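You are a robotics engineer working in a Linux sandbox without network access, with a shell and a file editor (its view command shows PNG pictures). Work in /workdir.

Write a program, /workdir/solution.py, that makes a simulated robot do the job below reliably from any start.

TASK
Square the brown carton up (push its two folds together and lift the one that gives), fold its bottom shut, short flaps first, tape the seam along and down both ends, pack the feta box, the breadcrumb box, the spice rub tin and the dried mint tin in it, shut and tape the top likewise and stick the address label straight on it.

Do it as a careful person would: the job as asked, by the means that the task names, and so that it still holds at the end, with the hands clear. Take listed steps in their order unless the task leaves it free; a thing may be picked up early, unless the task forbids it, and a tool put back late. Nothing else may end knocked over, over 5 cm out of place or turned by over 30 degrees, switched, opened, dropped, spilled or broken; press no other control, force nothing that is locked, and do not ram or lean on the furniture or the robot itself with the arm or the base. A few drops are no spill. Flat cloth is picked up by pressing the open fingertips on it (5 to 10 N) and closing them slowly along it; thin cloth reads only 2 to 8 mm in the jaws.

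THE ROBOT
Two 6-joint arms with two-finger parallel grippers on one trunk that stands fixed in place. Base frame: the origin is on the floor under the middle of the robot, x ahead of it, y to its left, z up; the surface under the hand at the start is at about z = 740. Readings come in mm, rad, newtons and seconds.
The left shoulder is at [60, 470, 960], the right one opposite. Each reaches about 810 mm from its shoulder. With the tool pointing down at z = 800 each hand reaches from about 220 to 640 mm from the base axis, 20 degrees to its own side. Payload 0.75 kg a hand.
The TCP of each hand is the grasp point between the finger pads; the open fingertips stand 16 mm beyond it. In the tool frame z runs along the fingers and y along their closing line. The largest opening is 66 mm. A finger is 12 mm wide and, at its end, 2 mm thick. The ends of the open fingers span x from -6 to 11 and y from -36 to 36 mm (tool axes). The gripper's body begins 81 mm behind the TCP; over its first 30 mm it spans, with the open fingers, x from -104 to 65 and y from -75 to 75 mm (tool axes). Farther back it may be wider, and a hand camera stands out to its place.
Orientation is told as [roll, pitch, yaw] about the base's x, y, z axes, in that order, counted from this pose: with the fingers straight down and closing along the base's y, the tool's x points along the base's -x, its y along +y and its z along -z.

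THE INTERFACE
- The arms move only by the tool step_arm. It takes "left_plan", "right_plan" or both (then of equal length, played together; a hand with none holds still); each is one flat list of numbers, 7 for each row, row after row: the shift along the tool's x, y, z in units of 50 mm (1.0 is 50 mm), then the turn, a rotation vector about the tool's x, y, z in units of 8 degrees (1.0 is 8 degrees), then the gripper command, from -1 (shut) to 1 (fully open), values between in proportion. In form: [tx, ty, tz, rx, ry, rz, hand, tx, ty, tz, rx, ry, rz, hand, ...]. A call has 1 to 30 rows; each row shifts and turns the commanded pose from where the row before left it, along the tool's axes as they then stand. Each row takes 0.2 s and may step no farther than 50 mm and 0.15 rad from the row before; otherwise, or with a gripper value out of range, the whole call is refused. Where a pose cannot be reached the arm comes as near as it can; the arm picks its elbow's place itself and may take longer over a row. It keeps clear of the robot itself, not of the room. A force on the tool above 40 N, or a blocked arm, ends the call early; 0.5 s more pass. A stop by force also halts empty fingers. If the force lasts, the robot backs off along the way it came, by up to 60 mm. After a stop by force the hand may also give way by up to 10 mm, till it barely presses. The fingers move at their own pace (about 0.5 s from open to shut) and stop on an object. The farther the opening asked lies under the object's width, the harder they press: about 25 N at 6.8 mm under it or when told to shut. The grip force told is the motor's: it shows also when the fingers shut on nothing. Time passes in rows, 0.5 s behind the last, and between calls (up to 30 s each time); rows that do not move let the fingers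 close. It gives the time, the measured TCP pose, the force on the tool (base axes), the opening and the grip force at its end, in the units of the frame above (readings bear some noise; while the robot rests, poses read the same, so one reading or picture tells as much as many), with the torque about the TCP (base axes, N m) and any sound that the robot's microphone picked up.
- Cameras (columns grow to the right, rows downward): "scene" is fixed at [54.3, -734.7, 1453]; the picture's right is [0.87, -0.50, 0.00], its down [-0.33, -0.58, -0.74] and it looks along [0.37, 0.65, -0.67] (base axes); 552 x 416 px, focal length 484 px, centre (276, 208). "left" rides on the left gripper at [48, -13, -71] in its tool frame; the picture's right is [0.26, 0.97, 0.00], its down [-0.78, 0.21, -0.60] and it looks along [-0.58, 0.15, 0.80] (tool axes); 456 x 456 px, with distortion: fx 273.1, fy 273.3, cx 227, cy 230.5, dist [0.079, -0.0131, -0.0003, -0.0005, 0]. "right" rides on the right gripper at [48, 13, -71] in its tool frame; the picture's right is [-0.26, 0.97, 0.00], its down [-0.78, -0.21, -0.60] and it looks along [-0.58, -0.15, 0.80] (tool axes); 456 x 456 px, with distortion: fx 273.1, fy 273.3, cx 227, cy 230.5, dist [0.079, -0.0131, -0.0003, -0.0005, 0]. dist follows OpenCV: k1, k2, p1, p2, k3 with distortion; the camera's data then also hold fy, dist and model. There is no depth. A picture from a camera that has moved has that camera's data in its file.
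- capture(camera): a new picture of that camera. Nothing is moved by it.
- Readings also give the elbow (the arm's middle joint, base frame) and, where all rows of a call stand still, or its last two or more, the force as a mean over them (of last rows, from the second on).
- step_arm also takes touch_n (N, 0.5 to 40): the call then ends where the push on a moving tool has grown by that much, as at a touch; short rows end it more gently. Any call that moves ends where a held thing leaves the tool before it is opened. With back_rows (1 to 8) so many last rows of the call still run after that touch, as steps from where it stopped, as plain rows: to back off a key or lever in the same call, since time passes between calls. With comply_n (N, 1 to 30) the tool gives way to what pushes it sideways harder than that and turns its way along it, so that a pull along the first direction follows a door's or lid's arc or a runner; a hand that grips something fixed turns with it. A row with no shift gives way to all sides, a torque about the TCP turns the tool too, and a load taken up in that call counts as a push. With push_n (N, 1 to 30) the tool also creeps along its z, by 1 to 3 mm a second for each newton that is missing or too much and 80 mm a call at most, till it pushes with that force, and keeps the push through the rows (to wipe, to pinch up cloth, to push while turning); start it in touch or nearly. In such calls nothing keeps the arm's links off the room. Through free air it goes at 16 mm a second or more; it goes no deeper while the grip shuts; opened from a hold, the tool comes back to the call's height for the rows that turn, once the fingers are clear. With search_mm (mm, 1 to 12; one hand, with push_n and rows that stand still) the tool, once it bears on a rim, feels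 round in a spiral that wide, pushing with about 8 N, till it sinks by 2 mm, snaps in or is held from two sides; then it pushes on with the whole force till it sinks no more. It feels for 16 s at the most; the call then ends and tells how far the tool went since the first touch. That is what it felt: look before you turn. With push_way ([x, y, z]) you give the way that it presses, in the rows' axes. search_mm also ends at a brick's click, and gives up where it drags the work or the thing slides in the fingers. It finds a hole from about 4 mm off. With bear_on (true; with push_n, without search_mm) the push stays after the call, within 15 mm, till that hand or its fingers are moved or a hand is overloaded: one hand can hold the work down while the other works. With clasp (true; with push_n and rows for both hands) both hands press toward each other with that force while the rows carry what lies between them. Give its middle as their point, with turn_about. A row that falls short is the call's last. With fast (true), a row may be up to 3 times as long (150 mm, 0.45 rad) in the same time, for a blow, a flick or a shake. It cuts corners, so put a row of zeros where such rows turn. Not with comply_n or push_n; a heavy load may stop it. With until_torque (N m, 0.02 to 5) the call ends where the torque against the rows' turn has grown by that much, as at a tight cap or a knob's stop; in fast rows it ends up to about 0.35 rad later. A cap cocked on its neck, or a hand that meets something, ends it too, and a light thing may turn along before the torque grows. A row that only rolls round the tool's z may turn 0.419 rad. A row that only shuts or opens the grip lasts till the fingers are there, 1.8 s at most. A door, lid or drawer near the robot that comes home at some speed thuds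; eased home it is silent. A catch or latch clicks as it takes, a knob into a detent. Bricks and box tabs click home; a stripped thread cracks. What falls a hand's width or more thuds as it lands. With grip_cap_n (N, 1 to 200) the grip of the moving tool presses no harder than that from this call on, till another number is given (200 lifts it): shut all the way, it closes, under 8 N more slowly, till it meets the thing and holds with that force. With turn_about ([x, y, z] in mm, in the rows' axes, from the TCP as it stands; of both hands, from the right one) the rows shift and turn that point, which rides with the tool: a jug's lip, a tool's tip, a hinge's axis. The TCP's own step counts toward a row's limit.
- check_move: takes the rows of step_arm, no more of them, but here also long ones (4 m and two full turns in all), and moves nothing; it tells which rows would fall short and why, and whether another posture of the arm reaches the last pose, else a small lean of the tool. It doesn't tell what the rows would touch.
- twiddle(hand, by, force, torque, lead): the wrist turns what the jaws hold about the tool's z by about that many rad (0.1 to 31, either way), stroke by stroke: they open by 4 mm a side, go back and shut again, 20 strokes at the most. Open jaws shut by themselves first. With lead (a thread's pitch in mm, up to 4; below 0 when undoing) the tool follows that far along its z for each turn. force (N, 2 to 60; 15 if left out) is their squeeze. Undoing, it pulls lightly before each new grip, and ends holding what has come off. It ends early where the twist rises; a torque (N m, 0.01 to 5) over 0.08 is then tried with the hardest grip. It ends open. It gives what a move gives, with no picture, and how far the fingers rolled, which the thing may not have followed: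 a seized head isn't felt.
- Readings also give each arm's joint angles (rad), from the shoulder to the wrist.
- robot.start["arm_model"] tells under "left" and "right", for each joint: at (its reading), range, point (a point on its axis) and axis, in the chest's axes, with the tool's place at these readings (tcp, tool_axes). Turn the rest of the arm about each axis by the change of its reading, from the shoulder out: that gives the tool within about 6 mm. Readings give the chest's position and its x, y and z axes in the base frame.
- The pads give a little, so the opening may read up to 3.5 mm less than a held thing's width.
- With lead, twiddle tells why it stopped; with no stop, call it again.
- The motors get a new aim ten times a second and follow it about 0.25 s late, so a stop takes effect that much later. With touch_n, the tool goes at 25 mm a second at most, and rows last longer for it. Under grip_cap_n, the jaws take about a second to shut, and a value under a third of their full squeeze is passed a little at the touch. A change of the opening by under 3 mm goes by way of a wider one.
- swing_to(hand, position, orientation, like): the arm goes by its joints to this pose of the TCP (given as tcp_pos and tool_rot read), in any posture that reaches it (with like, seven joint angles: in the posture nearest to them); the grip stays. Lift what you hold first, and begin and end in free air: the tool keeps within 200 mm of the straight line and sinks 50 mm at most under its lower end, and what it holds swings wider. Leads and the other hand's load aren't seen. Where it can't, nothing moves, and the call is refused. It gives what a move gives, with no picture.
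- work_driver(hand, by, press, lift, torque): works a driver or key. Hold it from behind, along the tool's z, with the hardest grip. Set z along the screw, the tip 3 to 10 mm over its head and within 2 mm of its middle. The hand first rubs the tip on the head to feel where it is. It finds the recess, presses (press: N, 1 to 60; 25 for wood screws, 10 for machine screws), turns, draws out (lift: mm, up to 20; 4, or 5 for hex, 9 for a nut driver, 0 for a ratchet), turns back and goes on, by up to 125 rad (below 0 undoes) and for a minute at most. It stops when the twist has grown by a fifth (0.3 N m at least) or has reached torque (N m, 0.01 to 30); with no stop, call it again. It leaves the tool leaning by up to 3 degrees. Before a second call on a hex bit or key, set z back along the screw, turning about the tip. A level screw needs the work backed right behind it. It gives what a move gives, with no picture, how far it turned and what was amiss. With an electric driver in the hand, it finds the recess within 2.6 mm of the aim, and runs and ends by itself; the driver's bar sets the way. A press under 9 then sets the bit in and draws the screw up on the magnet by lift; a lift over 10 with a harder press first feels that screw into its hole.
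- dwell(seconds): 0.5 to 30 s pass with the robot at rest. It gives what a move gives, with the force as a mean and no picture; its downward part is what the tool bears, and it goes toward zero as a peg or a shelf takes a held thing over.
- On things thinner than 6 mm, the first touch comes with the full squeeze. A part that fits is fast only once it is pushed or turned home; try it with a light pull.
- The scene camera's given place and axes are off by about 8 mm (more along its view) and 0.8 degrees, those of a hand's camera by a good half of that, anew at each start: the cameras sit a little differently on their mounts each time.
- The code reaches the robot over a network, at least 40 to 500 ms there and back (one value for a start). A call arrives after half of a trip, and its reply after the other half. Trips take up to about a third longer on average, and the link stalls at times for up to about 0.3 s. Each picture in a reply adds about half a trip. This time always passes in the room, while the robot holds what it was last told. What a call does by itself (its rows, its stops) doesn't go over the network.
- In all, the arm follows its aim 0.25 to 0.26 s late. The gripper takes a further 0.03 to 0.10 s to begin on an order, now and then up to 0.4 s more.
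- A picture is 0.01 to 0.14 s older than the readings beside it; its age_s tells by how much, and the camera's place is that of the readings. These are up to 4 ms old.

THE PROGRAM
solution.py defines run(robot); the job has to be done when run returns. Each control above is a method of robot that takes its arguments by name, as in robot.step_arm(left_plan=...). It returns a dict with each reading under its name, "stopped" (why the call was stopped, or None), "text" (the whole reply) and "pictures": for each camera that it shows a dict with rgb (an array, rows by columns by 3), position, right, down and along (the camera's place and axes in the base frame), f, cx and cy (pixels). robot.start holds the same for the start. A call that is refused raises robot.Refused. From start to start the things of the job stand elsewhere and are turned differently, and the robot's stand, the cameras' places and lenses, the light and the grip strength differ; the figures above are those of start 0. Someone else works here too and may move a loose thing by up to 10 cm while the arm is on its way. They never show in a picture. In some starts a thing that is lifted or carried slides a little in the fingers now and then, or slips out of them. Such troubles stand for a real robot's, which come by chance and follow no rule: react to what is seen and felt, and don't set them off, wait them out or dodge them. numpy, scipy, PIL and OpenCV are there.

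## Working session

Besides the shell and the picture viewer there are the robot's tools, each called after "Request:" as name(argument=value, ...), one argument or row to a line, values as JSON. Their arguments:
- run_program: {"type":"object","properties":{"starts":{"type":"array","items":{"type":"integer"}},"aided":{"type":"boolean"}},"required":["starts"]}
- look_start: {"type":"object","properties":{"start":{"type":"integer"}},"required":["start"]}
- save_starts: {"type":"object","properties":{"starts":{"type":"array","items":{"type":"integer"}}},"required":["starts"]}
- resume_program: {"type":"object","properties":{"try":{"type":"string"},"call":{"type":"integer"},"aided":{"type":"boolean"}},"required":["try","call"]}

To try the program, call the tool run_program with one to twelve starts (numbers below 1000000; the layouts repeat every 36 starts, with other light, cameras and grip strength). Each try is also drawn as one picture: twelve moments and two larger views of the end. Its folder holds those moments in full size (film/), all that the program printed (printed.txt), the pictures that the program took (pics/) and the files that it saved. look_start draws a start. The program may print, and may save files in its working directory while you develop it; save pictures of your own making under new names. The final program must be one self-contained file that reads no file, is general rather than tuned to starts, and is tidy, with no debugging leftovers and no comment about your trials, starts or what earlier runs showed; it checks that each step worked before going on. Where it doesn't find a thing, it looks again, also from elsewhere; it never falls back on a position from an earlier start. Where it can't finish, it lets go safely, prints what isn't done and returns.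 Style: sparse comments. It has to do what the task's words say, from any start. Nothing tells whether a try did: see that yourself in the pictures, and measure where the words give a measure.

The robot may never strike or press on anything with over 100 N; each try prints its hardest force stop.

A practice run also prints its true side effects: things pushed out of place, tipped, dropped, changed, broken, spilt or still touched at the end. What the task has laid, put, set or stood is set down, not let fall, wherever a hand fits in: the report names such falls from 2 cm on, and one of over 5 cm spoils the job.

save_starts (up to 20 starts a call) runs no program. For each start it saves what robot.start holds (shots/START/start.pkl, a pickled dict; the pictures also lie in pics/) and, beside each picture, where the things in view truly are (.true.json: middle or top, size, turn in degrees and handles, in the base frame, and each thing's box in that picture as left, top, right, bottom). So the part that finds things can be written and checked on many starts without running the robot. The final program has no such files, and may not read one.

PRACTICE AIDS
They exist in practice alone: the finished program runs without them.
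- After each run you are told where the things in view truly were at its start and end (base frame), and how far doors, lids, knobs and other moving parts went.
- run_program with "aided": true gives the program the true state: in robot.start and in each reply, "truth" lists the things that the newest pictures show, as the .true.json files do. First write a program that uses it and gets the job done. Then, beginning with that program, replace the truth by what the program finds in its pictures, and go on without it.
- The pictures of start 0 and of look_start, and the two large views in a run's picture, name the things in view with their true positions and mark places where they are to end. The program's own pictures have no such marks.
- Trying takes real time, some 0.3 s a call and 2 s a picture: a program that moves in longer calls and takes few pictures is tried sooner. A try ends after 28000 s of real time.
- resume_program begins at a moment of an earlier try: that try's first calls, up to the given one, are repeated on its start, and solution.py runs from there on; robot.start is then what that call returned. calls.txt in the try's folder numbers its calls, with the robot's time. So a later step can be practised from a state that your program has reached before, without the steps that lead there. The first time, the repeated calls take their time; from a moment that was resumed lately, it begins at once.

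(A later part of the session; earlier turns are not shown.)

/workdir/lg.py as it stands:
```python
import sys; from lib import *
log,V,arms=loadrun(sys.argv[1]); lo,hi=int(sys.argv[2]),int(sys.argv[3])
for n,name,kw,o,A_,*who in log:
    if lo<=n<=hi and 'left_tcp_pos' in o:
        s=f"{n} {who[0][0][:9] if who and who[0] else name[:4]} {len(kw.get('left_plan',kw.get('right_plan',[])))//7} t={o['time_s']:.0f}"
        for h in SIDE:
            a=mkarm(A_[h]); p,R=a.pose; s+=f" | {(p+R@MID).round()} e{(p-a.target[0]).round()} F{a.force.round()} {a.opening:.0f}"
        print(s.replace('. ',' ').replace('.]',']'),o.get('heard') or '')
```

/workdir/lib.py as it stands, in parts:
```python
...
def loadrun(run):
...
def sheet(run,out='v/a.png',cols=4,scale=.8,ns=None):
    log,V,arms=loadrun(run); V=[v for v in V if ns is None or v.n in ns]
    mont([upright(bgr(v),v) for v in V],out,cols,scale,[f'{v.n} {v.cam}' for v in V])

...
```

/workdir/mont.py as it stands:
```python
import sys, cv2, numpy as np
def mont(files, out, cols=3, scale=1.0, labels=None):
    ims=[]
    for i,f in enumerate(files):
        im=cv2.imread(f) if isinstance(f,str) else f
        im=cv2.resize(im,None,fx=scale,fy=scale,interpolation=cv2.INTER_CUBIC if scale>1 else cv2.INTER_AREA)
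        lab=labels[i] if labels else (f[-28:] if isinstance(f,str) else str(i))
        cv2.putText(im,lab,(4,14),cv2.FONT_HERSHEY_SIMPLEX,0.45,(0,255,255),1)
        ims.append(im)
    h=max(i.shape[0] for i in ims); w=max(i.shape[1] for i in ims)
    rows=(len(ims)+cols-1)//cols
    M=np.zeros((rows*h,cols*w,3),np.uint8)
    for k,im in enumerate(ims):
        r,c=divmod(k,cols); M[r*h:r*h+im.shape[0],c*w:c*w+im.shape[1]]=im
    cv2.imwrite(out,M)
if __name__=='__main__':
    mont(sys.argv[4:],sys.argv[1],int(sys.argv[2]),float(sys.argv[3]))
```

Request:
run_program(
  starts=[52,54,10,14,15,30],
  aided=true,
)

```text
start 52: the program ran to its end; ended at 1081 s after 524 calls; force stops 0; side effects: none; picture: runs/066_start52/film.png
truly, at the start (base frame, mm): brown carton middle [423.0, -169.0, 742.0], turned -96.0 degrees; feta box middle [308.0, 27.0, 766.0], turned 92.0 degrees; brown carton inside top [379.0, -164.0, 823.0], turned -96.0 degrees; breadcrumb box middle [403.0, 30.0, 768.0], turned 92.0 degrees; spice rub tin middle [304.0, 136.0, 767.0], turned 2.0 degrees; dried mint tin middle [400.0, 139.0, 769.0], turned 2.0 degrees; address label middle [573.0, 103.0, 815.0], turned -110.0 degrees; goods board middle [354.0, 76.0, 744.0], turned 2.0 degrees; brown carton left bottom flap middle [340.0, -125.0, 748.0], turned to 0.0 degrees (shut 90.0, open 0.0); brown carton front bottom flap middle [332.0, -159.0, 742.0], turned to 0.0 degrees (shut 90.0, open 0.0); brown carton left wall middle [427.0, -135.0, 748.0], turned to 2.0 degrees (shut 90.0, open 0.0); brown carton back bottom flap middle [315.0, -318.0, 751.0], turned to 0.0 degrees (shut 90.0, open 0.0); brown carton back wall middle [405.0, -328.0, 751.0], turned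 to 178.0 degrees (shut 90.0, open 0.0); brown carton left top flap middle [514.0, -144.0, 748.0], turned to 0.0 degrees (shut 90.0, open 0.0); brown carton front top flap middle [514.0, -180.0, 742.0], turned to 0.0 degrees (shut 90.0, open 0.0); brown carton right bottom flap middle [314.0, -353.0, 745.0], turned to -0.0 degrees (shut 90.0, open 0.0)
truly, at the end (base frame, mm): brown carton middle [447.0, -161.0, 792.0], turned -51.0 degrees; address label middle [355.0, -239.0, 846.0], turned -140.0 degrees; brown carton right top flap middle [432.0, -273.0, 839.0], turned to 90.0 degrees (shut 90.0, open 0.0); brown carton back top flap middle [353.0, -241.0, 843.0], turned to 90.3 degrees (shut 90.0, open 0.0); brown carton front top flap middle [415.0, -187.0, 843.0], turned to 90.2 degrees (shut 90.0, open 0.0); brown carton right wall middle [458.0, -305.0, 792.0], turned to 88.9 degrees (shut 90.0, open 0.0); brown carton back wall middle [322.0, -267.0, 792.0], turned to 91.1 degrees (shut 90.0, open 0.0); brown carton left top flap middle [337.0, -154.0, 839.0], turned to 90.0 degrees (shut 90.0, open 0.0); red tape gun middle [423.0, -506.0, 769.0], turned -1.0 degrees; brown carton left wall middle [310.0, -123.0, 792.0], turned to 88.9 degrees (shut 90.0, open 0.0)
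truly, parts that move: brown carton left bottom flap turns from 90 (shut) to 0 (open) degrees: 0 at the start, 0 to 143.4 on the way, 89.8 at the end; brown carton front bottom flap turns from 90 (shut) to 0 (open) degrees: 0 at the start, 0 to 90.3 on the way, 90 at the end; brown carton left wall turns from 90 (shut) to 0 (open) degrees: 2 at the start, 2 to 135.1 on the way, 88.9 at the end; brown carton back bottom flap turns from 90 (shut) to 0 (open) degrees: 0 at the start, -1.9 to 90.3 on the way, 90 at the end; brown carton back wall turns from 90 (shut) to 0 (open) degrees: 178 at the start, 45 to 178 on the way, 91.1 at the end; brown carton left top flap turns from 90 (shut) to 0 (open) degrees: 0 at the start, 0 to 143.9 on the way, 90 at the end; brown carton front top flap turns from 90 (shut) to 0 (open) degrees: 0 at the start, -96.4 to 90.3 on the way, 90.2 at the end; brown carton right bottom flap turns from 90 (shut) to 0 (open) degrees: -0 at the start, -0 to 143.9 on the way, 89.8 at the end
D0@33/50s
D1@100/228s
D2@117/265s
D3@164/369s
199 SOUND ['draw_tape'] snap
D4@221/499s
D5@253/569s
D6@385/766s
D7@429/867s
464 SOUND ['draw_tape'] snap, rip
465 SOUND ['draw_tape'] snap
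D8@488/997s
D9@521/1074s

start 54: the program ran to its end; ended at 1194 s after 569 calls; force stops 0; side effects: none; picture: runs/066_start54/film.png
truly, at the start (base frame, mm): brown carton middle [405.0, -295.0, 742.0], turned -92.0 degrees; feta box middle [418.0, 178.0, 766.0], turned -87.0 degrees; brown carton inside top [361.0, -294.0, 823.0], turned -92.0 degrees; breadcrumb box middle [322.0, 174.0, 768.0], turned -87.0 degrees; spice rub tin middle [423.0, 68.0, 767.0], turned -177.0 degrees; dried mint tin middle [327.0, 64.0, 769.0], turned -177.0 degrees; address label middle [565.0, -17.0, 815.0], turned -67.0 degrees; brown carton left wall middle [406.0, -260.0, 748.0], turned to 2.0 degrees (shut 90.0, open 0.0); brown carton left top flap middle [494.0, -263.0, 748.0], turned to 0.0 degrees (shut 90.0, open 0.0); brown carton front top flap middle [497.0, -298.0, 742.0], turned to 0.0 degrees (shut 90.0, open 0.0); brown carton left bottom flap middle [319.0, -258.0, 748.0], turned to 0.0 degrees (shut 90.0, open 0.0); brown carton front bottom flap middle [314.0, -293.0, 742.0], turned to 0.0 degrees (shut 90.0, open 0.0); brown carton back wall middle [400.0, -455.0, 751.0], turned to 178.0 degrees (shut 90.0, open 0.0); brown carton back top flap middle [492.0, -458.0, 751.0], turned to 0.0 degrees (shut 90.0, open 0.0); brown carton back bottom flap middle [309.0, -453.0, 751.0], turned to 0.0 degrees (shut 90.0, open 0.0); brown carton right wall middle [399.0, -491.0, 745.0], turned to 2.0 degrees (shut 90.0, open 0.0)
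truly, at the end (base frame, mm): brown carton middle [462.0, -171.0, 792.0], turned -52.0 degrees; address label middle [427.0, -199.0, 845.0], turned -144.0 degrees; brown carton right top flap middle [444.0, -283.0, 839.0], turned to 90.0 degrees (shut 90.0, open 0.0); brown carton back top flap middle [367.0, -249.0, 843.0], turned to 90.0 degrees (shut 90.0, open 0.0); brown carton front top flap middle [430.0, -196.0, 843.0], turned to 90.2 degrees (shut 90.0, open 0.0); brown carton back wall middle [335.0, -274.0, 792.0], turned to 91.4 degrees (shut 90.0, open 0.0); brown carton right wall middle [470.0, -315.0, 792.0], turned to 88.6 degrees (shut 90.0, open 0.0); brown carton left top flap middle [352.0, -162.0, 839.0], turned to 90.0 degrees (shut 90.0, open 0.0); brown carton left wall middle [327.0, -130.0, 792.0], turned to 88.6 degrees (shut 90.0, open 0.0); red tape gun middle [411.0, -638.0, 769.0], turned -4.0 degrees; goods board middle [372.0, 128.0, 744.0], turned -177.0 degrees
truly, parts that move: brown carton left wall turns from 90 (shut) to 0 (open) degrees: 2 at the start, 2 to 135 on the way, 88.6 at the end; brown carton left top flap turns from 90 (shut) to 0 (open) degrees: 0 at the start, 0 to 143.9 on the way, 90 at the end; brown carton front top flap turns from 90 (shut) to 0 (open) degrees: 0 at the start, -97.7 to 90.3 on the way, 90.2 at the end; brown carton left bottom flap turns from 90 (shut) to 0 (open) degrees: 0 at the start, 0 to 144.3 on the way, 89.7 at the end; brown carton front bottom flap turns from 90 (shut) to 0 (open) degrees: 0 at the start, 0 to 90.3 on the way, 90 at the end; brown carton back wall turns from 90 (shut) to 0 (open) degrees: 178 at the start, 45 to 178 on the way, 91.4 at the end; brown carton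 back top flap turns from 90 (shut) to 0 (open) degrees: 0 at the start, -86.9 to 90.3 on the way, 90 at the end; brown carton back bottom flap turns from 90 (shut) to 0 (open) degrees: 0 at the start, 0 to 90.3 on the way, 90 at the end
D0@35/83s
D1@88/216s
D2@105/254s
D3@149/362s
183 SOUND ['draw_tape'] snap
D4@206/501s
D5@238/574s
Trouble: the feta box did not show from close by
Trouble: the feta box has been moved
D6@422/856s
D7@469/965s
504 SOUND ['draw_tape'] snap
D8@527/1101s
D9@566/1186s

start 10: the program ran to its end; ended at 1246 s after 529 calls; force stops 0; side effects: none; picture: runs/066_start10/film.png
truly, at the start (base frame, mm): brown carton middle [420.0, -121.0, 742.0], turned -71.0 degrees; feta box middle [411.0, 109.0, 766.0], turned -178.0 degrees; brown carton inside top [377.0, -136.0, 823.0], turned -71.0 degrees; breadcrumb box middle [407.0, 205.0, 768.0], turned -178.0 degrees; spice rub tin middle [301.0, 105.0, 767.0], turned 92.0 degrees; dried mint tin middle [297.0, 201.0, 769.0], turned 92.0 degrees; address label middle [572.0, 143.0, 815.0], turned -95.0 degrees; brown carton left bottom flap middle [325.0, -117.0, 748.0], turned to 0.0 degrees (shut 90.0, open 0.0); brown carton front bottom flap middle [333.0, -151.0, 742.0], turned to 0.0 degrees (shut 90.0, open 0.0); brown carton left wall middle [408.0, -88.0, 748.0], turned to 2.0 degrees (shut 90.0, open 0.0); goods board middle [361.0, 155.0, 744.0], turned 92.0 degrees; brown carton back bottom flap middle [386.0, -302.0, 751.0], turned to 0.0 degrees (shut 90.0, open 0.0); brown carton left top flap middle [491.0, -59.0, 748.0], turned to 0.0 degrees (shut 90.0, open 0.0); brown carton front top flap middle [506.0, -91.0, 742.0], turned to 0.0 degrees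 (shut 90.0, open 0.0); brown carton back wall middle [472.0, -272.0, 751.0], turned to 178.0 degrees (shut 90.0, open 0.0); brown carton right bottom flap middle [401.0, -334.0, 745.0], turned to -0.0 degrees (shut 90.0, open 0.0)
truly, at the end (base frame, mm): brown carton middle [455.0, -173.0, 792.0], turned -52.0 degrees; address label middle [364.0, -251.0, 845.0], turned -141.0 degrees; brown carton right top flap middle [438.0, -285.0, 839.0], turned to 90.0 degrees (shut 90.0, open 0.0); brown carton back top flap middle [361.0, -252.0, 843.0], turned to 90.3 degrees (shut 90.0, open 0.0); brown carton front top flap middle [423.0, -198.0, 843.0], turned to 90.2 degrees (shut 90.0, open 0.0); brown carton back wall middle [329.0, -278.0, 792.0], turned to 91.3 degrees (shut 90.0, open 0.0); brown carton right wall middle [464.0, -317.0, 792.0], turned to 88.7 degrees (shut 90.0, open 0.0); brown carton left top flap middle [345.0, -165.0, 839.0], turned to 90.0 degrees (shut 90.0, open 0.0); red tape gun middle [472.0, -489.0, 769.0], turned 16.0 degrees; brown carton left wall middle [319.0, -134.0, 792.0], turned to 88.7 degrees (shut 90.0, open 0.0); goods board middle [361.0, 155.0, 744.0], turned 92.0 degrees
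truly, parts that move: brown carton left bottom flap turns from 90 (shut) to 0 (open) degrees: 0 at the start, 0 to 143.5 on the way, 89.8 at the end; brown carton front bottom flap turns from 90 (shut) to 0 (open) degrees: 0 at the start, 0 to 90.3 on the way, 90 at the end; brown carton left wall turns from 90 (shut) to 0 (open) degrees: 2 at the start, 2 to 135.1 on the way, 88.7 at the end; brown carton back bottom flap turns from 90 (shut) to 0 (open) degrees: 0 at the start, 0 to 90.3 on the way, 90 at the end; brown carton left top flap turns from 90 (shut) to 0 (open) degrees: 0 at the start, 0 to 143.4 on the way, 90 at the end; brown carton front top flap turns from 90 (shut) to 0 (open) degrees: 0 at the start, -95.3 to 90.3 on the way, 90.2 at the end; brown carton back wall turns from 90 (shut) to 0 (open) degrees: 178 at the start, 45 to 178 on the way, 91.3 at the end; brown carton right bottom flap turns from 90 (shut) to 0 (open) degrees: -0 at the start, -0 to 144.6 on the way, 89.8 at the end
D0@33/62s
D1@97/240s
D2@114/282s
D3@164/407s
200 SOUND ['draw_tape'] snap
D4@224/560s
D5@257/643s
D6@394/886s
D7@440/1004s
473 SOUND ['draw_tape'] snap, rip
474 SOUND ['draw_tape'] snap
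D8@496/1152s
D9@526/1236s

start 14: the program ran to its end; ended at 1158 s after 561 calls; force stops 1, the hardest at 40 N; side effects: none; picture: runs/066_start14/film.png
truly, at the start (base frame, mm): brown carton middle [392.0, -130.0, 742.0], turned -102.0 degrees; feta box middle [423.0, 110.0, 766.0], turned -173.0 degrees; brown carton inside top [348.0, -121.0, 823.0], turned -102.0 degrees; breadcrumb box middle [411.0, 205.0, 768.0], turned -173.0 degrees; spice rub tin middle [314.0, 96.0, 767.0], turned 97.0 degrees; dried mint tin middle [302.0, 191.0, 769.0], turned 97.0 degrees; address label middle [588.0, 146.0, 815.0], turned -53.0 degrees; goods board middle [369.0, 151.0, 744.0], turned 97.0 degrees; brown carton left bottom flap middle [314.0, -77.0, 748.0], turned to 0.0 degrees (shut 90.0, open 0.0); brown carton front bottom flap middle [302.0, -111.0, 742.0], turned to -0.0 degrees (shut 90.0, open 0.0); brown carton left wall middle [399.0, -96.0, 748.0], turned to 2.0 degrees (shut 90.0, open 0.0); brown carton back bottom flap middle [269.0, -267.0, 751.0], turned to 0.0 degrees (shut 90.0, open 0.0); brown carton back wall middle [358.0, -286.0, 751.0], turned to 178.0 degrees (shut 90.0, open 0.0); label feeder middle [609.0, 161.0, 777.0], turned -53.0 degrees; brown carton left top flap middle [485.0, -114.0, 748.0], turned to 0.0 degrees (shut 90.0, open 0.0); brown carton front top flap middle [481.0, -149.0, 742.0], turned to 0.0 degrees (shut 90.0, open 0.0)
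truly, at the end (base frame, mm): brown carton middle [443.0, -144.0, 792.0], turned -50.0 degrees; address label middle [409.0, -174.0, 845.0], turned -142.0 degrees; brown carton right top flap middle [430.0, -256.0, 839.0], turned to 90.0 degrees (shut 90.0, open 0.0); brown carton back top flap middle [351.0, -225.0, 843.0], turned to 90.0 degrees (shut 90.0, open 0.0); brown carton right wall middle [456.0, -287.0, 792.0], turned to 88.8 degrees (shut 90.0, open 0.0); brown carton back wall middle [319.0, -252.0, 792.0], turned to 91.2 degrees (shut 90.0, open 0.0); brown carton front top flap middle [412.0, -170.0, 843.0], turned to 90.3 degrees (shut 90.0, open 0.0); red tape gun middle [439.0, -476.0, 769.0], turned -15.0 degrees; brown carton left top flap middle [333.0, -139.0, 839.0], turned to 90.0 degrees (shut 90.0, open 0.0); brown carton left wall middle [306.0, -108.0, 792.0], turned to 88.8 degrees (shut 90.0, open 0.0); goods board middle [369.0, 151.0, 744.0], turned 97.0 degrees
truly, parts that move: brown carton left bottom flap turns from 90 (shut) to 0 (open) degrees: 0 at the start, 0 to 144.9 on the way, 89.8 at the end; brown carton front bottom flap turns from 90 (shut) to 0 (open) degrees: -0 at the start, -0 to 90.3 on the way, 90 at the end; brown carton left wall turns from 90 (shut) to 0 (open) degrees: 2 at the start, 2 to 135 on the way, 88.8 at the end; brown carton back bottom flap turns from 90 (shut) to 0 (open) degrees: 0 at the start, 0 to 90.3 on the way, 90 at the end; brown carton back wall turns from 90 (shut) to 0 (open) degrees: 178 at the start, 45 to 178 on the way, 91.2 at the end; brown carton left top flap turns from 90 (shut) to 0 (open) degrees: 0 at the start, 0 to 144.6 on the way, 90 at the end; brown carton front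 top flap turns from 90 (shut) to 0 (open) degrees: 0 at the start, -95.5 to 90.3 on the way, 90.3 at the end; brown carton back top flap turns from 90 (shut) to 0 (open) degrees: 0 at the start, -89.9 to 90.3 on the way, 90 at the end
D0@33/54s
Trouble: the carton did not show from close by
80 STOP ['open_sleeve']
Trouble: stopped in row 2 (right hand): the force on the tool passed its limit at 40 N (the readings are from after the stop); the commanded pose is now the measured one
D1@116/250s
D2@133/289s
D3@176/397s
214 SOUND ['draw_tape'] snap
D4@237/538s
D5@269/611s
D6@415/832s
D7@463/941s
501 SOUND ['draw_tape'] snap, rip, snap
D8@524/1072s
D9@558/1150s

start 15: the program ran to its end; ended at 1402 s after 661 calls; force stops 0; side effects: none; picture: runs/066_start15/film.png
truly, at the start (base frame, mm): feta box middle [327.0, 109.0, 766.0], turned -3.0 degrees; brown carton inside top [418.0, -225.0, 823.0], turned -91.0 degrees; breadcrumb box middle [323.0, 13.0, 768.0], turned -3.0 degrees; spice rub tin middle [437.0, 104.0, 767.0], turned -93.0 degrees; dried mint tin middle [433.0, 8.0, 769.0], turned -93.0 degrees; address label middle [577.0, 53.0, 815.0], turned -96.0 degrees; brown carton back wall middle [459.0, -386.0, 751.0], turned to 178.0 degrees (shut 90.0, open 0.0); brown carton back bottom flap middle [368.0, -384.0, 751.0], turned to 0.0 degrees (shut 90.0, open 0.0); brown carton right wall middle [459.0, -421.0, 745.0], turned to 2.0 degrees (shut 90.0, open 0.0); goods board middle [373.0, 59.0, 744.0], turned -93.0 degrees; brown carton right bottom flap middle [371.0, -419.0, 745.0], turned to -0.0 degrees (shut 90.0, open 0.0); brown carton back top flap middle [551.0, -388.0, 751.0], turned to 0.0 degrees (shut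 90.0, open 0.0); brown carton right top flap middle [546.0, -423.0, 745.0], turned to -0.0 degrees (shut 90.0, open 0.0); red tape gun middle [437.0, -586.0, 769.0], turned 2.0 degrees; brown carton front bottom flap middle [371.0, -224.0, 742.0], turned to 0.0 degrees (shut 90.0, open 0.0); brown carton left wall middle [463.0, -191.0, 748.0], turned to 2.0 degrees (shut 90.0, open 0.0)
truly, at the end (base frame, mm): brown carton middle [430.0, -143.0, 792.0], turned -54.0 degrees; address label middle [336.0, -216.0, 845.0], turned -144.0 degrees; brown carton right top flap middle [410.0, -254.0, 839.0], turned to 90.0 degrees (shut 90.0, open 0.0); brown carton back top flap middle [333.0, -218.0, 843.0], turned to 90.3 degrees (shut 90.0, open 0.0); brown carton right wall middle [434.0, -287.0, 792.0], turned to 88.8 degrees (shut 90.0, open 0.0); brown carton front top flap middle [397.0, -167.0, 843.0], turned to 90.0 degrees (shut 90.0, open 0.0); brown carton back wall middle [300.0, -242.0, 792.0], turned to 91.2 degrees (shut 90.0, open 0.0); red tape gun middle [440.0, -584.0, 769.0], turned 3.0 degrees; brown carton left wall middle [296.0, -99.0, 792.0], turned to 88.8 degrees (shut 90.0, open 0.0)
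truly, parts that move: brown carton back wall turns from 90 (shut) to 0 (open) degrees: 178 at the start, 45 to 178 on the way, 91.2 at the end; brown carton back bottom flap turns from 90 (shut) to 0 (open) degrees: 0 at the start, -1.3 to 90.4 on the way, 90 at the end; brown carton right wall turns from 90 (shut) to 0 (open) degrees: 2 at the start, 2 to 135.1 on the way, 88.8 at the end; brown carton right bottom flap turns from 90 (shut) to 0 (open) degrees: -0 at the start, -0 to 144.3 on the way, 89.8 at the end; brown carton back top flap turns from 90 (shut) to 0 (open) degrees: 0 at the start, -92.2 to 90.4 on the way, 90.3 at the end; brown carton right top flap turns from 90 (shut) to 0 (open) degrees: -0 at the start, -0 to 144.2 on the way, 90 at the end; brown carton front bottom flap turns from 90 (shut) to 0 (open) degrees: 0 at the start, -0.1 to 90.4 on the way, 90 at the end; brown carton left wall turns from 90 (shut) to 0 (open) degrees: 2 at the start, 2 to 135.1 on the way, 88.8 at the end
D0@33/55s
69 STOP ['drag']
Trouble: left hand out of reach, approached as far as the arm can: row 6 (row 6: the arm would meet the robot's body; short by 4.0 mm and 0.0 rad)
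Trouble: the carton has been moved
D1@121/277s
D2@139/318s
D3@187/432s
229 SOUND ['draw_tape'] snap
D4@253/579s
D5@285/653s
Trouble: the breadcrumb box has been moved
D6@445/916s
D7@495/1030s
519 SOUND ['start_tape'] rip, snap, rip
520 SOUND ['start_tape'] snap, rip
526 SOUND ['draw_tape'] snap
599 SOUND ['draw_tape'] snap
D8@625/1314s
D9@658/1395s

start 30: the program ran to its end; ended at 743 s after 365 calls; force stops 0; side effects: none; picture: runs/066_start30/film.png
truly, at the start (base frame, mm): brown carton middle [454.0, -149.0, 742.0], turned -106.0 degrees; feta box middle [483.0, 80.0, 766.0], turned -174.0 degrees; brown carton inside top [411.0, -137.0, 823.0], turned -106.0 degrees; breadcrumb box middle [473.0, 176.0, 768.0], turned -174.0 degrees; spice rub tin middle [374.0, 69.0, 767.0], turned 96.0 degrees; dried mint tin middle [364.0, 164.0, 769.0], turned 96.0 degrees; address label middle [617.0, 82.0, 815.0], turned -106.0 degrees; brown carton left bottom flap middle [379.0, -92.0, 748.0], turned to 0.0 degrees (shut 90.0, open 0.0); brown carton front bottom flap middle [366.0, -124.0, 742.0], turned to 0.0 degrees (shut 90.0, open 0.0); brown carton left wall middle [463.0, -115.0, 748.0], turned to 2.0 degrees (shut 90.0, open 0.0); goods board middle [430.0, 123.0, 744.0], turned 96.0 degrees; brown carton back bottom flap middle [323.0, -278.0, 751.0], turned to 0.0 degrees (shut 90.0, open 0.0); brown carton right bottom flap middle [317.0, -313.0, 745.0], turned to -0.0 degrees (shut 90.0, open 0.0); brown carton back wall middle [410.0, -303.0, 751.0], turned to 178.0 degrees (shut 90.0, open 0.0); brown carton left top flap middle [548.0, -139.0, 748.0], turned to 0.0 degrees (shut 90.0, open 0.0); brown carton front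 top flap middle [542.0, -174.0, 742.0], turned to 0.0 degrees (shut 90.0, open 0.0)
truly, at the end (base frame, mm): brown carton middle [227.0, -182.0, 865.0], turned -73.0 degrees; feta box middle [483.0, 80.0, 766.0], turned -174.0 degrees; brown carton inside top [303.0, -158.0, 914.0], turned -73.0 degrees; breadcrumb box middle [473.0, 176.0, 768.0], turned -174.0 degrees; address label middle [617.0, 82.0, 815.0], turned -106.0 degrees; brown carton right bottom flap middle [325.0, -231.0, 919.0], turned to 87.6 degrees (shut 90.0, open 0.0); brown carton right wall middle [340.0, -270.0, 871.0], turned to 89.7 degrees (shut 90.0, open 0.0); brown carton front bottom flap middle [254.0, -172.0, 941.0], turned to 53.3 degrees (shut 90.0, open 0.0); brown carton back bottom flap middle [348.0, -144.0, 946.0], turned to 53.3 degrees (shut 90.0, open 0.0); brown carton right top flap middle [344.0, -269.0, 784.0], turned to 0.6 degrees (shut 90.0, open 0.0); brown carton back wall middle [383.0, -134.0, 873.0], turned to 90.3 degrees (shut 90.0, open 0.0); brown carton left bottom flap middle [280.0, -85.0, 916.0], turned to 87.6 degrees (shut 90.0, open 0.0); brown carton front top flap middle [232.0, -182.0, 774.0], turned to 0.1 degrees (shut 90.0, open 0.0); brown carton back top flap middle [388.0, -134.0, 782.0], turned to 0.2 degrees (shut 90.0, open 0.0); brown carton left wall middle [271.0, -46.0, 867.0], turned to 89.7 degrees (shut 90.0, open 0.0); goods board middle [430.0, 123.0, 744.0], turned 96.0 degrees
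truly, parts that move: brown carton left bottom flap turns from 90 (shut) to 0 (open) degrees: 0 at the start, 0 to 143.9 on the way, 87.6 at the end; brown carton front bottom flap turns from 90 (shut) to 0 (open) degrees: 0 at the start, -0.1 to 90.3 on the way, 53.3 at the end; brown carton left wall turns from 90 (shut) to 0 (open) degrees: 2 at the start, 2 to 135 on the way, 89.7 at the end; brown carton back bottom flap turns from 90 (shut) to 0 (open) degrees: 0 at the start, 0 to 90.3 on the way, 53.3 at the end; brown carton right bottom flap turns from 90 (shut) to 0 (open) degrees: -0 at the start, -0 to 143.4 on the way, 87.6 at the end; brown carton back wall turns from 90 (shut) to 0 (open) degrees: 178 at the start, 45 to 178 on the way, 90.3 at the end; brown carton left top flap turns from 90 (shut) to 0 (open) degrees: 0 at the start, 0 to 0.7 on the way, 0.3 at the end; brown carton front top flap turns from 90 (shut) to 0 (open) degrees: 0 at the start, -0.4 to 4.7 on the way, 0.1 at the end
D0@33/51s
D1@97/217s
D2@114/254s
D3@158/362s
193 SOUND ['draw_tape'] snap
Trouble: the right arm finds no room to work
Trouble: the right arm finds no room to work
Trouble: the right arm finds no room to work
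Trouble: the right arm finds no room to work
Trouble: the right arm finds no room to work
362 FAILED the bottom seam is not taped ['tape', 'tape_seam']
```

```bash
cd /workdir; awk '$1>=150' runs/066_start30/notes.txt | head -40 | cut -c1-150; python3 lg.py 066_start30 176 216; python3 -c "
from lib import *
log,V,arms=loadrun('066_start30')
sheet('066_start30',ns=[v.n for v in V if 156<=v.n<222],cols=5,scale=.65)"
```

```text
D0@33/51s
D1@97/217s
D2@114/254s
157 see carton 2 0.32 [ 385. -213.  -45.] mv=0 err=2,8,0.7 [90.0, 90.0] [51.0, 51.0] 52 52 88 88
D3@158/362s
164 see tape gun 1 0.93 [ 426. -731.   -5.] mv=1 err=8,1,0.2
167 see tape gun 1 0.84 [ 428. -730.   -5.] mv=2 err=10,2,0.4
193 SOUND ['draw_tape'] snap
218 see tape gun 1 0.94 [ 454. -729.   -1.] mv=30 err=10,3,0.6
223 see carton 2 0.25 [ 306. -156.  -71.] mv=1 err=3,4,1.1 [90.0, 90.0] [48.0, 51.0] 49 51 88 88
228 see tape gun 1 0.90 [ 453. -729.   -2.] mv=2 err=9,3,0.2
231 see tape gun 1 0.88 [ 454. -729.   -1.] mv=2 err=10,3,0.8
Trouble: the right arm finds no room to work
234 back_off
243 see tape gun 1 0.90 [ 428. -729.   -5.] mv=3 err=9,3,1.0
248 see carton 2 0.27 [ 305. -154.  -72.] mv=2 err=1,5,0.5 [90.0, 90.0] [51.0, 57.0] 53 53 88 88
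253 see tape gun 1 0.94 [ 428. -730.   -5.] mv=1 err=9,2,0.6
258 see tape gun 1 0.84 [ 428. -730.   -5.] mv=1 err=9,2,1.2
Trouble: the right arm finds no room to work
262 back_off
271 see tape gun 1 0.88 [ 430. -729.   -5.] mv=1 err=9,2,0.2
276 see carton 2 0.27 [ 305. -154.  -72.] mv=3 err=1,5,-0.1 [90.0, 90.0] [51.0, 57.0] 53 53 88 88
282 see tape gun 1 0.90 [ 430. -730.   -5.] mv=1 err=9,2,0.0
285 see tape gun 1 0.84 [ 430. -730.   -5.] mv=1 err=10,2,0.2
Trouble: the right arm finds no room to work
289 back_off
298 see tape gun 1 0.89 [ 428. -731.   -5.] mv=3 err=8,3,0.8
303 see carton 2 0.27 [ 305. -154.  -73.] mv=2 err=2,5,-0.1 [90.0, 90.0] [54.0, 57.0] 53 53 88 88
308 see tape gun 1 0.90 [ 429. -732.   -5.] mv=1 err=9,2,0.6
313 see tape gun 1 0.86 [ 429. -732.   -5.] mv=1 err=9,2,0.9
Trouble: the right arm finds no room to work
318 back_off
327 see tape gun 1 0.88 [ 430. -728.   -5.] mv=3 err=9,2,0.3
332 see carton 2 0.27 [ 305. -155.  -72.] mv=1 err=2,4,0.4 [90.0, 90.0] [51.0, 57.0] 53 53 88 88
339 see tape gun 1 0.96 [ 430. -728.   -5.] mv=1 err=9,2,0.1
342 see tape gun 1 0.84 [ 430. -728.   -5.] mv=1 err=9,2,0.3
Trouble: the right arm finds no room to work
348 back_off
357 see tape gun 1 0.95 [ 428. -731.   -5.] mv=2 err=9,2,1.2
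362 see carton 2 0.28 [ 305. -154.  -72.] mv=1 err=2,4,0.7 [90.0, 90.0] [51.0, 57.0] 53 53 88 88
177 aim_gun 2 t=402 | [ 347 -173  925] e[ 0  1 -5] F[ 0 -1 26] 66 | [ 518 -323 1139] e[-0 -1 -2] F[-8 -2 -9] 22 
179 start_tap 8 t=404 | [ 347 -173  925] e[ 0  1 -5] F[ 0 -0 26] 66 | [ 514 -320 1043] e[-2  0 -4] F[0 0 0] 22 
180 start_tap 1 t=405 | [ 347 -173  925] e[ 0  1 -5] F[ 0 -0 26] 66 | [ 516 -321 1047] e[ 1 -0 -0] F[ 1  0 -8] 22 
181 start_tap 7 t=407 | [ 347 -173  925] e[ 0  1 -5] F[-1 -1 27] 66 | [ 494 -301 1043] e[-6  4 -3] F[12 -2 -3] 24 
182 start_tap 7 t=409 | [ 347 -173  925] e[ 0  1 -5] F[ 1  0 27] 66 | [ 493 -297 1091] e[-6  7  4] F[  4  -2 -10] 24 
183 start_tap 6 t=410 | [ 347 -173  925] e[ 0  1 -5] F[ 0  0 27] 66 | [ 513 -322 1045] e[-1 -3 -2] F[ 1  0 -0] 22 
184 start_tap 1 t=411 | [ 347 -173  925] e[ 0  1 -5] F[ 0  0 26] 66 | [ 515 -319 1047] e[ 1 -0  1] F[-8 -2 -7] 22 
185 start_tap 6 t=413 | [ 347 -173  925] e[ 0  1 -5] F[ 0  0 26] 66 | [ 490 -298 1042] e[-9  7 -5] F[ 7 -2 -7] 24 
186 start_tap 7 t=415 | [ 347 -173  925] e[ 0  1 -5] F[ 0  1 25] 66 | [ 492 -294 1091] e[-8 10  4] F[ 4 -2 -8] 24 rip
187 draw_tape 17 t=419 | [ 347 -173  925] e[ 0  1 -5] F[-1  1 26] 66 | [ 471 -283 1096] e[ -2  -4 -13] F[10 -3 -0] 24 
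188 draw_tape 9 t=422 | [ 343 -175  927] e[-4 -1 -3] F[-2  0 28] 66 | [ 423 -231 1091] e[  4  -9 -18] F[14 -2 -0] 32 
189 pin_aside 7 t=424 | [ 345 -176  961] e[-1 -2  1] F[-1  1 -5] 66 | [ 412 -219 1091] e[ -5   3 -18] F[ 5  3 -2] 20 
190 pin_aside 18 t=428 | [ 385 -132  957] e[ 2 -1  2] F[  8 -12  -1] 0 | [ 411 -218 1091] e[ -6   4 -18] F[ 4  2 -2] 20 
191 pin_aside 1 t=429 | [ 383 -130  954] e[ 0  1 -1] F[ 10 -13  -1] 0 | [ 411 -218 1091] e[ -6   4 -18] F[ 4  2 -3] 20 
192 pin_aside 4 t=430 | [ 388 -123  923] e[ 5  7 -7] F[ 6 -3 23] 0 | [ 411 -219 1090] e[ -6   3 -19] F[ 4  1 -3] 20 
193 draw_tape 18 t=434 | [ 383 -126  924] e[ 1  5 -6] F[ 2 -1 24] 0 | [ 309 -112 1097] e[ -1   1 -11] F[-0 -7 -4] 20 snap
194 draw_tape 4 t=436 | [ 383 -126  924] e[ 1  5 -6] F[ 2 -2 25] 0 | [ 298 -100 1096] e[ -2   1 -11] F[ 1 -7 -6] 20 
195 draw_tape 1 t=436 | [ 383 -126  924] e[ 1  5 -6] F[ 3 -2 25] 0 | [ 293  -97 1096] e[ -3   1 -11] F[-1 -9 -5] 20 
196 draw_tape 1 t=437 | [ 383 -126  924] e[ 1  5 -6] F[ 3 -1 25] 0 | [ 291  -93 1096] e[ -2   1 -11] F[ 1 -8 -4] 20 
197 draw_tape 1 t=438 | [ 383 -126  923] e[ 1  5 -7] F[ 3 -1 25] 0 | [ 287  -89 1097] e[ -2   1 -11] F[ 1 -7 -5] 20 
198 draw_tape 1 t=439 | [ 383 -126  923] e[ 1  5 -7] F[ 3 -2 24] 0 | [ 285  -87 1097] e[ -1   1 -11] F[ 1 -8 -5] 20 
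199 draw_tape 1 t=440 | [ 383 -126  923] e[ 1  5 -7] F[ 2 -1 26] 0 | [ 282  -83 1097] e[ -0   1 -10] F[ 3 -9 -5] 20 
200 draw_tape 1 t=440 | [ 383 -126  923] e[ 1  5 -7] F[ 2 -2 25] 0 | [ 278  -79 1097] e[ -1   2 -11] F[ 3 -8 -5] 20 
201 draw_tape 29 t=447 | [ 381 -127  925] e[-1  4 -5] F[-1 -1 26] 0 | [ 226   -9 1009] e[22 -5 19] F[ 7 14  7] 20 
202 draw_tape 3 t=448 | [ 388 -116  890] e[  6  14 -39] F[ 7 -2 11] 0 | [226 -16 993] e[19 -9 15] F[1 6 4] 20 
203 draw_tape 19 t=452 | [ 384 -116  882] e[  2  14 -48] F[ 3 -1  9] 0 | [ 200    2 1115] e[ 1 -0  1] F[ 2 -4 -8] 20 
204 withdraw 8 t=455 | [ 362 -109  989] e[ 0  1 -0] F[  9 -11   0] 0 | [ 200    2 1116] e[ 1 -0  2] F[ 2 -2 -9] 20 
205 tape_seam 6 t=456 | [ 518  -34 1124] e[-1 -1 -1] F[ 9 -8 -2] 66 | [ 199    2 1117] e[ 1 -0  3] F[ 2 -1 -7] 20 
206 tape_seam 0 t=458 | [ 595   86 1168] e[-0  0  0] F[ 8 -7 -2] 66 | [ 199    2 1117] e[ 1 -0  3] F[ 2  0 -7] 20 
207 tape_seam 17 t=462 | [ 363  393 1080] e[ 2  2 -0] F[ 8 -3  3] 66 | [ 199    2 1117] e[ 1 -0  3] F[-0  0 -6] 20 
208 reach_gun 30 t=468 | [ 361  394 1079] e[-1  4 -1] F[ 5 -2  1] 66 | [ 329   15 1140] e[ 0 -1 -1] F[ 6  8 -0] 20 
209 reach_gun 30 t=475 | [ 360  394 1080] e[-1  4  0] F[ 4 -2 -0] 66 | [ 621 -303 1198] e[-2  1  0] F[10  0 -2] 20 
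210 reach_gun 30 t=482 | [ 360  394 1081] e[-2  4  1] F[ 3 -1 -0] 66 | [ 400 -743  838] e[-1  1 -1] F[ 1  1 -1] 20 
211 reach_gun 3 t=483 | [ 360  394 1081] e[-2  4  1] F[ 3 -1  0] 66 | [ 398 -743  783] e[-2  1 -3] F[-1  1 -1] 20 
212 lay_gun_d 1 t=484 | [ 360  394 1081] e[-2  4  1] F[ 3 -1  0] 66 | [ 402 -745  787] e[ 1 -1  0] F[ -0   1 -10] 20 
213 lay_gun_d 6 t=486 | [ 360  394 1081] e[-2  4  1] F[ 3 -1  0] 66 | [ 398 -744  748] e[-3  0 -4] F[-5  5  5] 20 
214 lay_gun_d 2 t=486 | [ 360  394 1081] e[-2  4  1] F[ 3 -2  0] 66 | [ 398 -744  747] e[-2  0 -4] F[-2  2  3] 20 
215 lay_gun_d 2 t=488 | [ 360  394 1081] e[-2  4  1] F[ 1 -1  1] 66 | [ 399 -744  748] e[-1 -0 -4] F[-4  4  3] 44 
216 lay_gun_d 4 t=489 | [ 360  394 1081] e[-2  4  1] F[ 4 -0  1] 66 | [ 403 -746  798] e[ 2 -2  2] F[ 3 -4 -5] 44 
```

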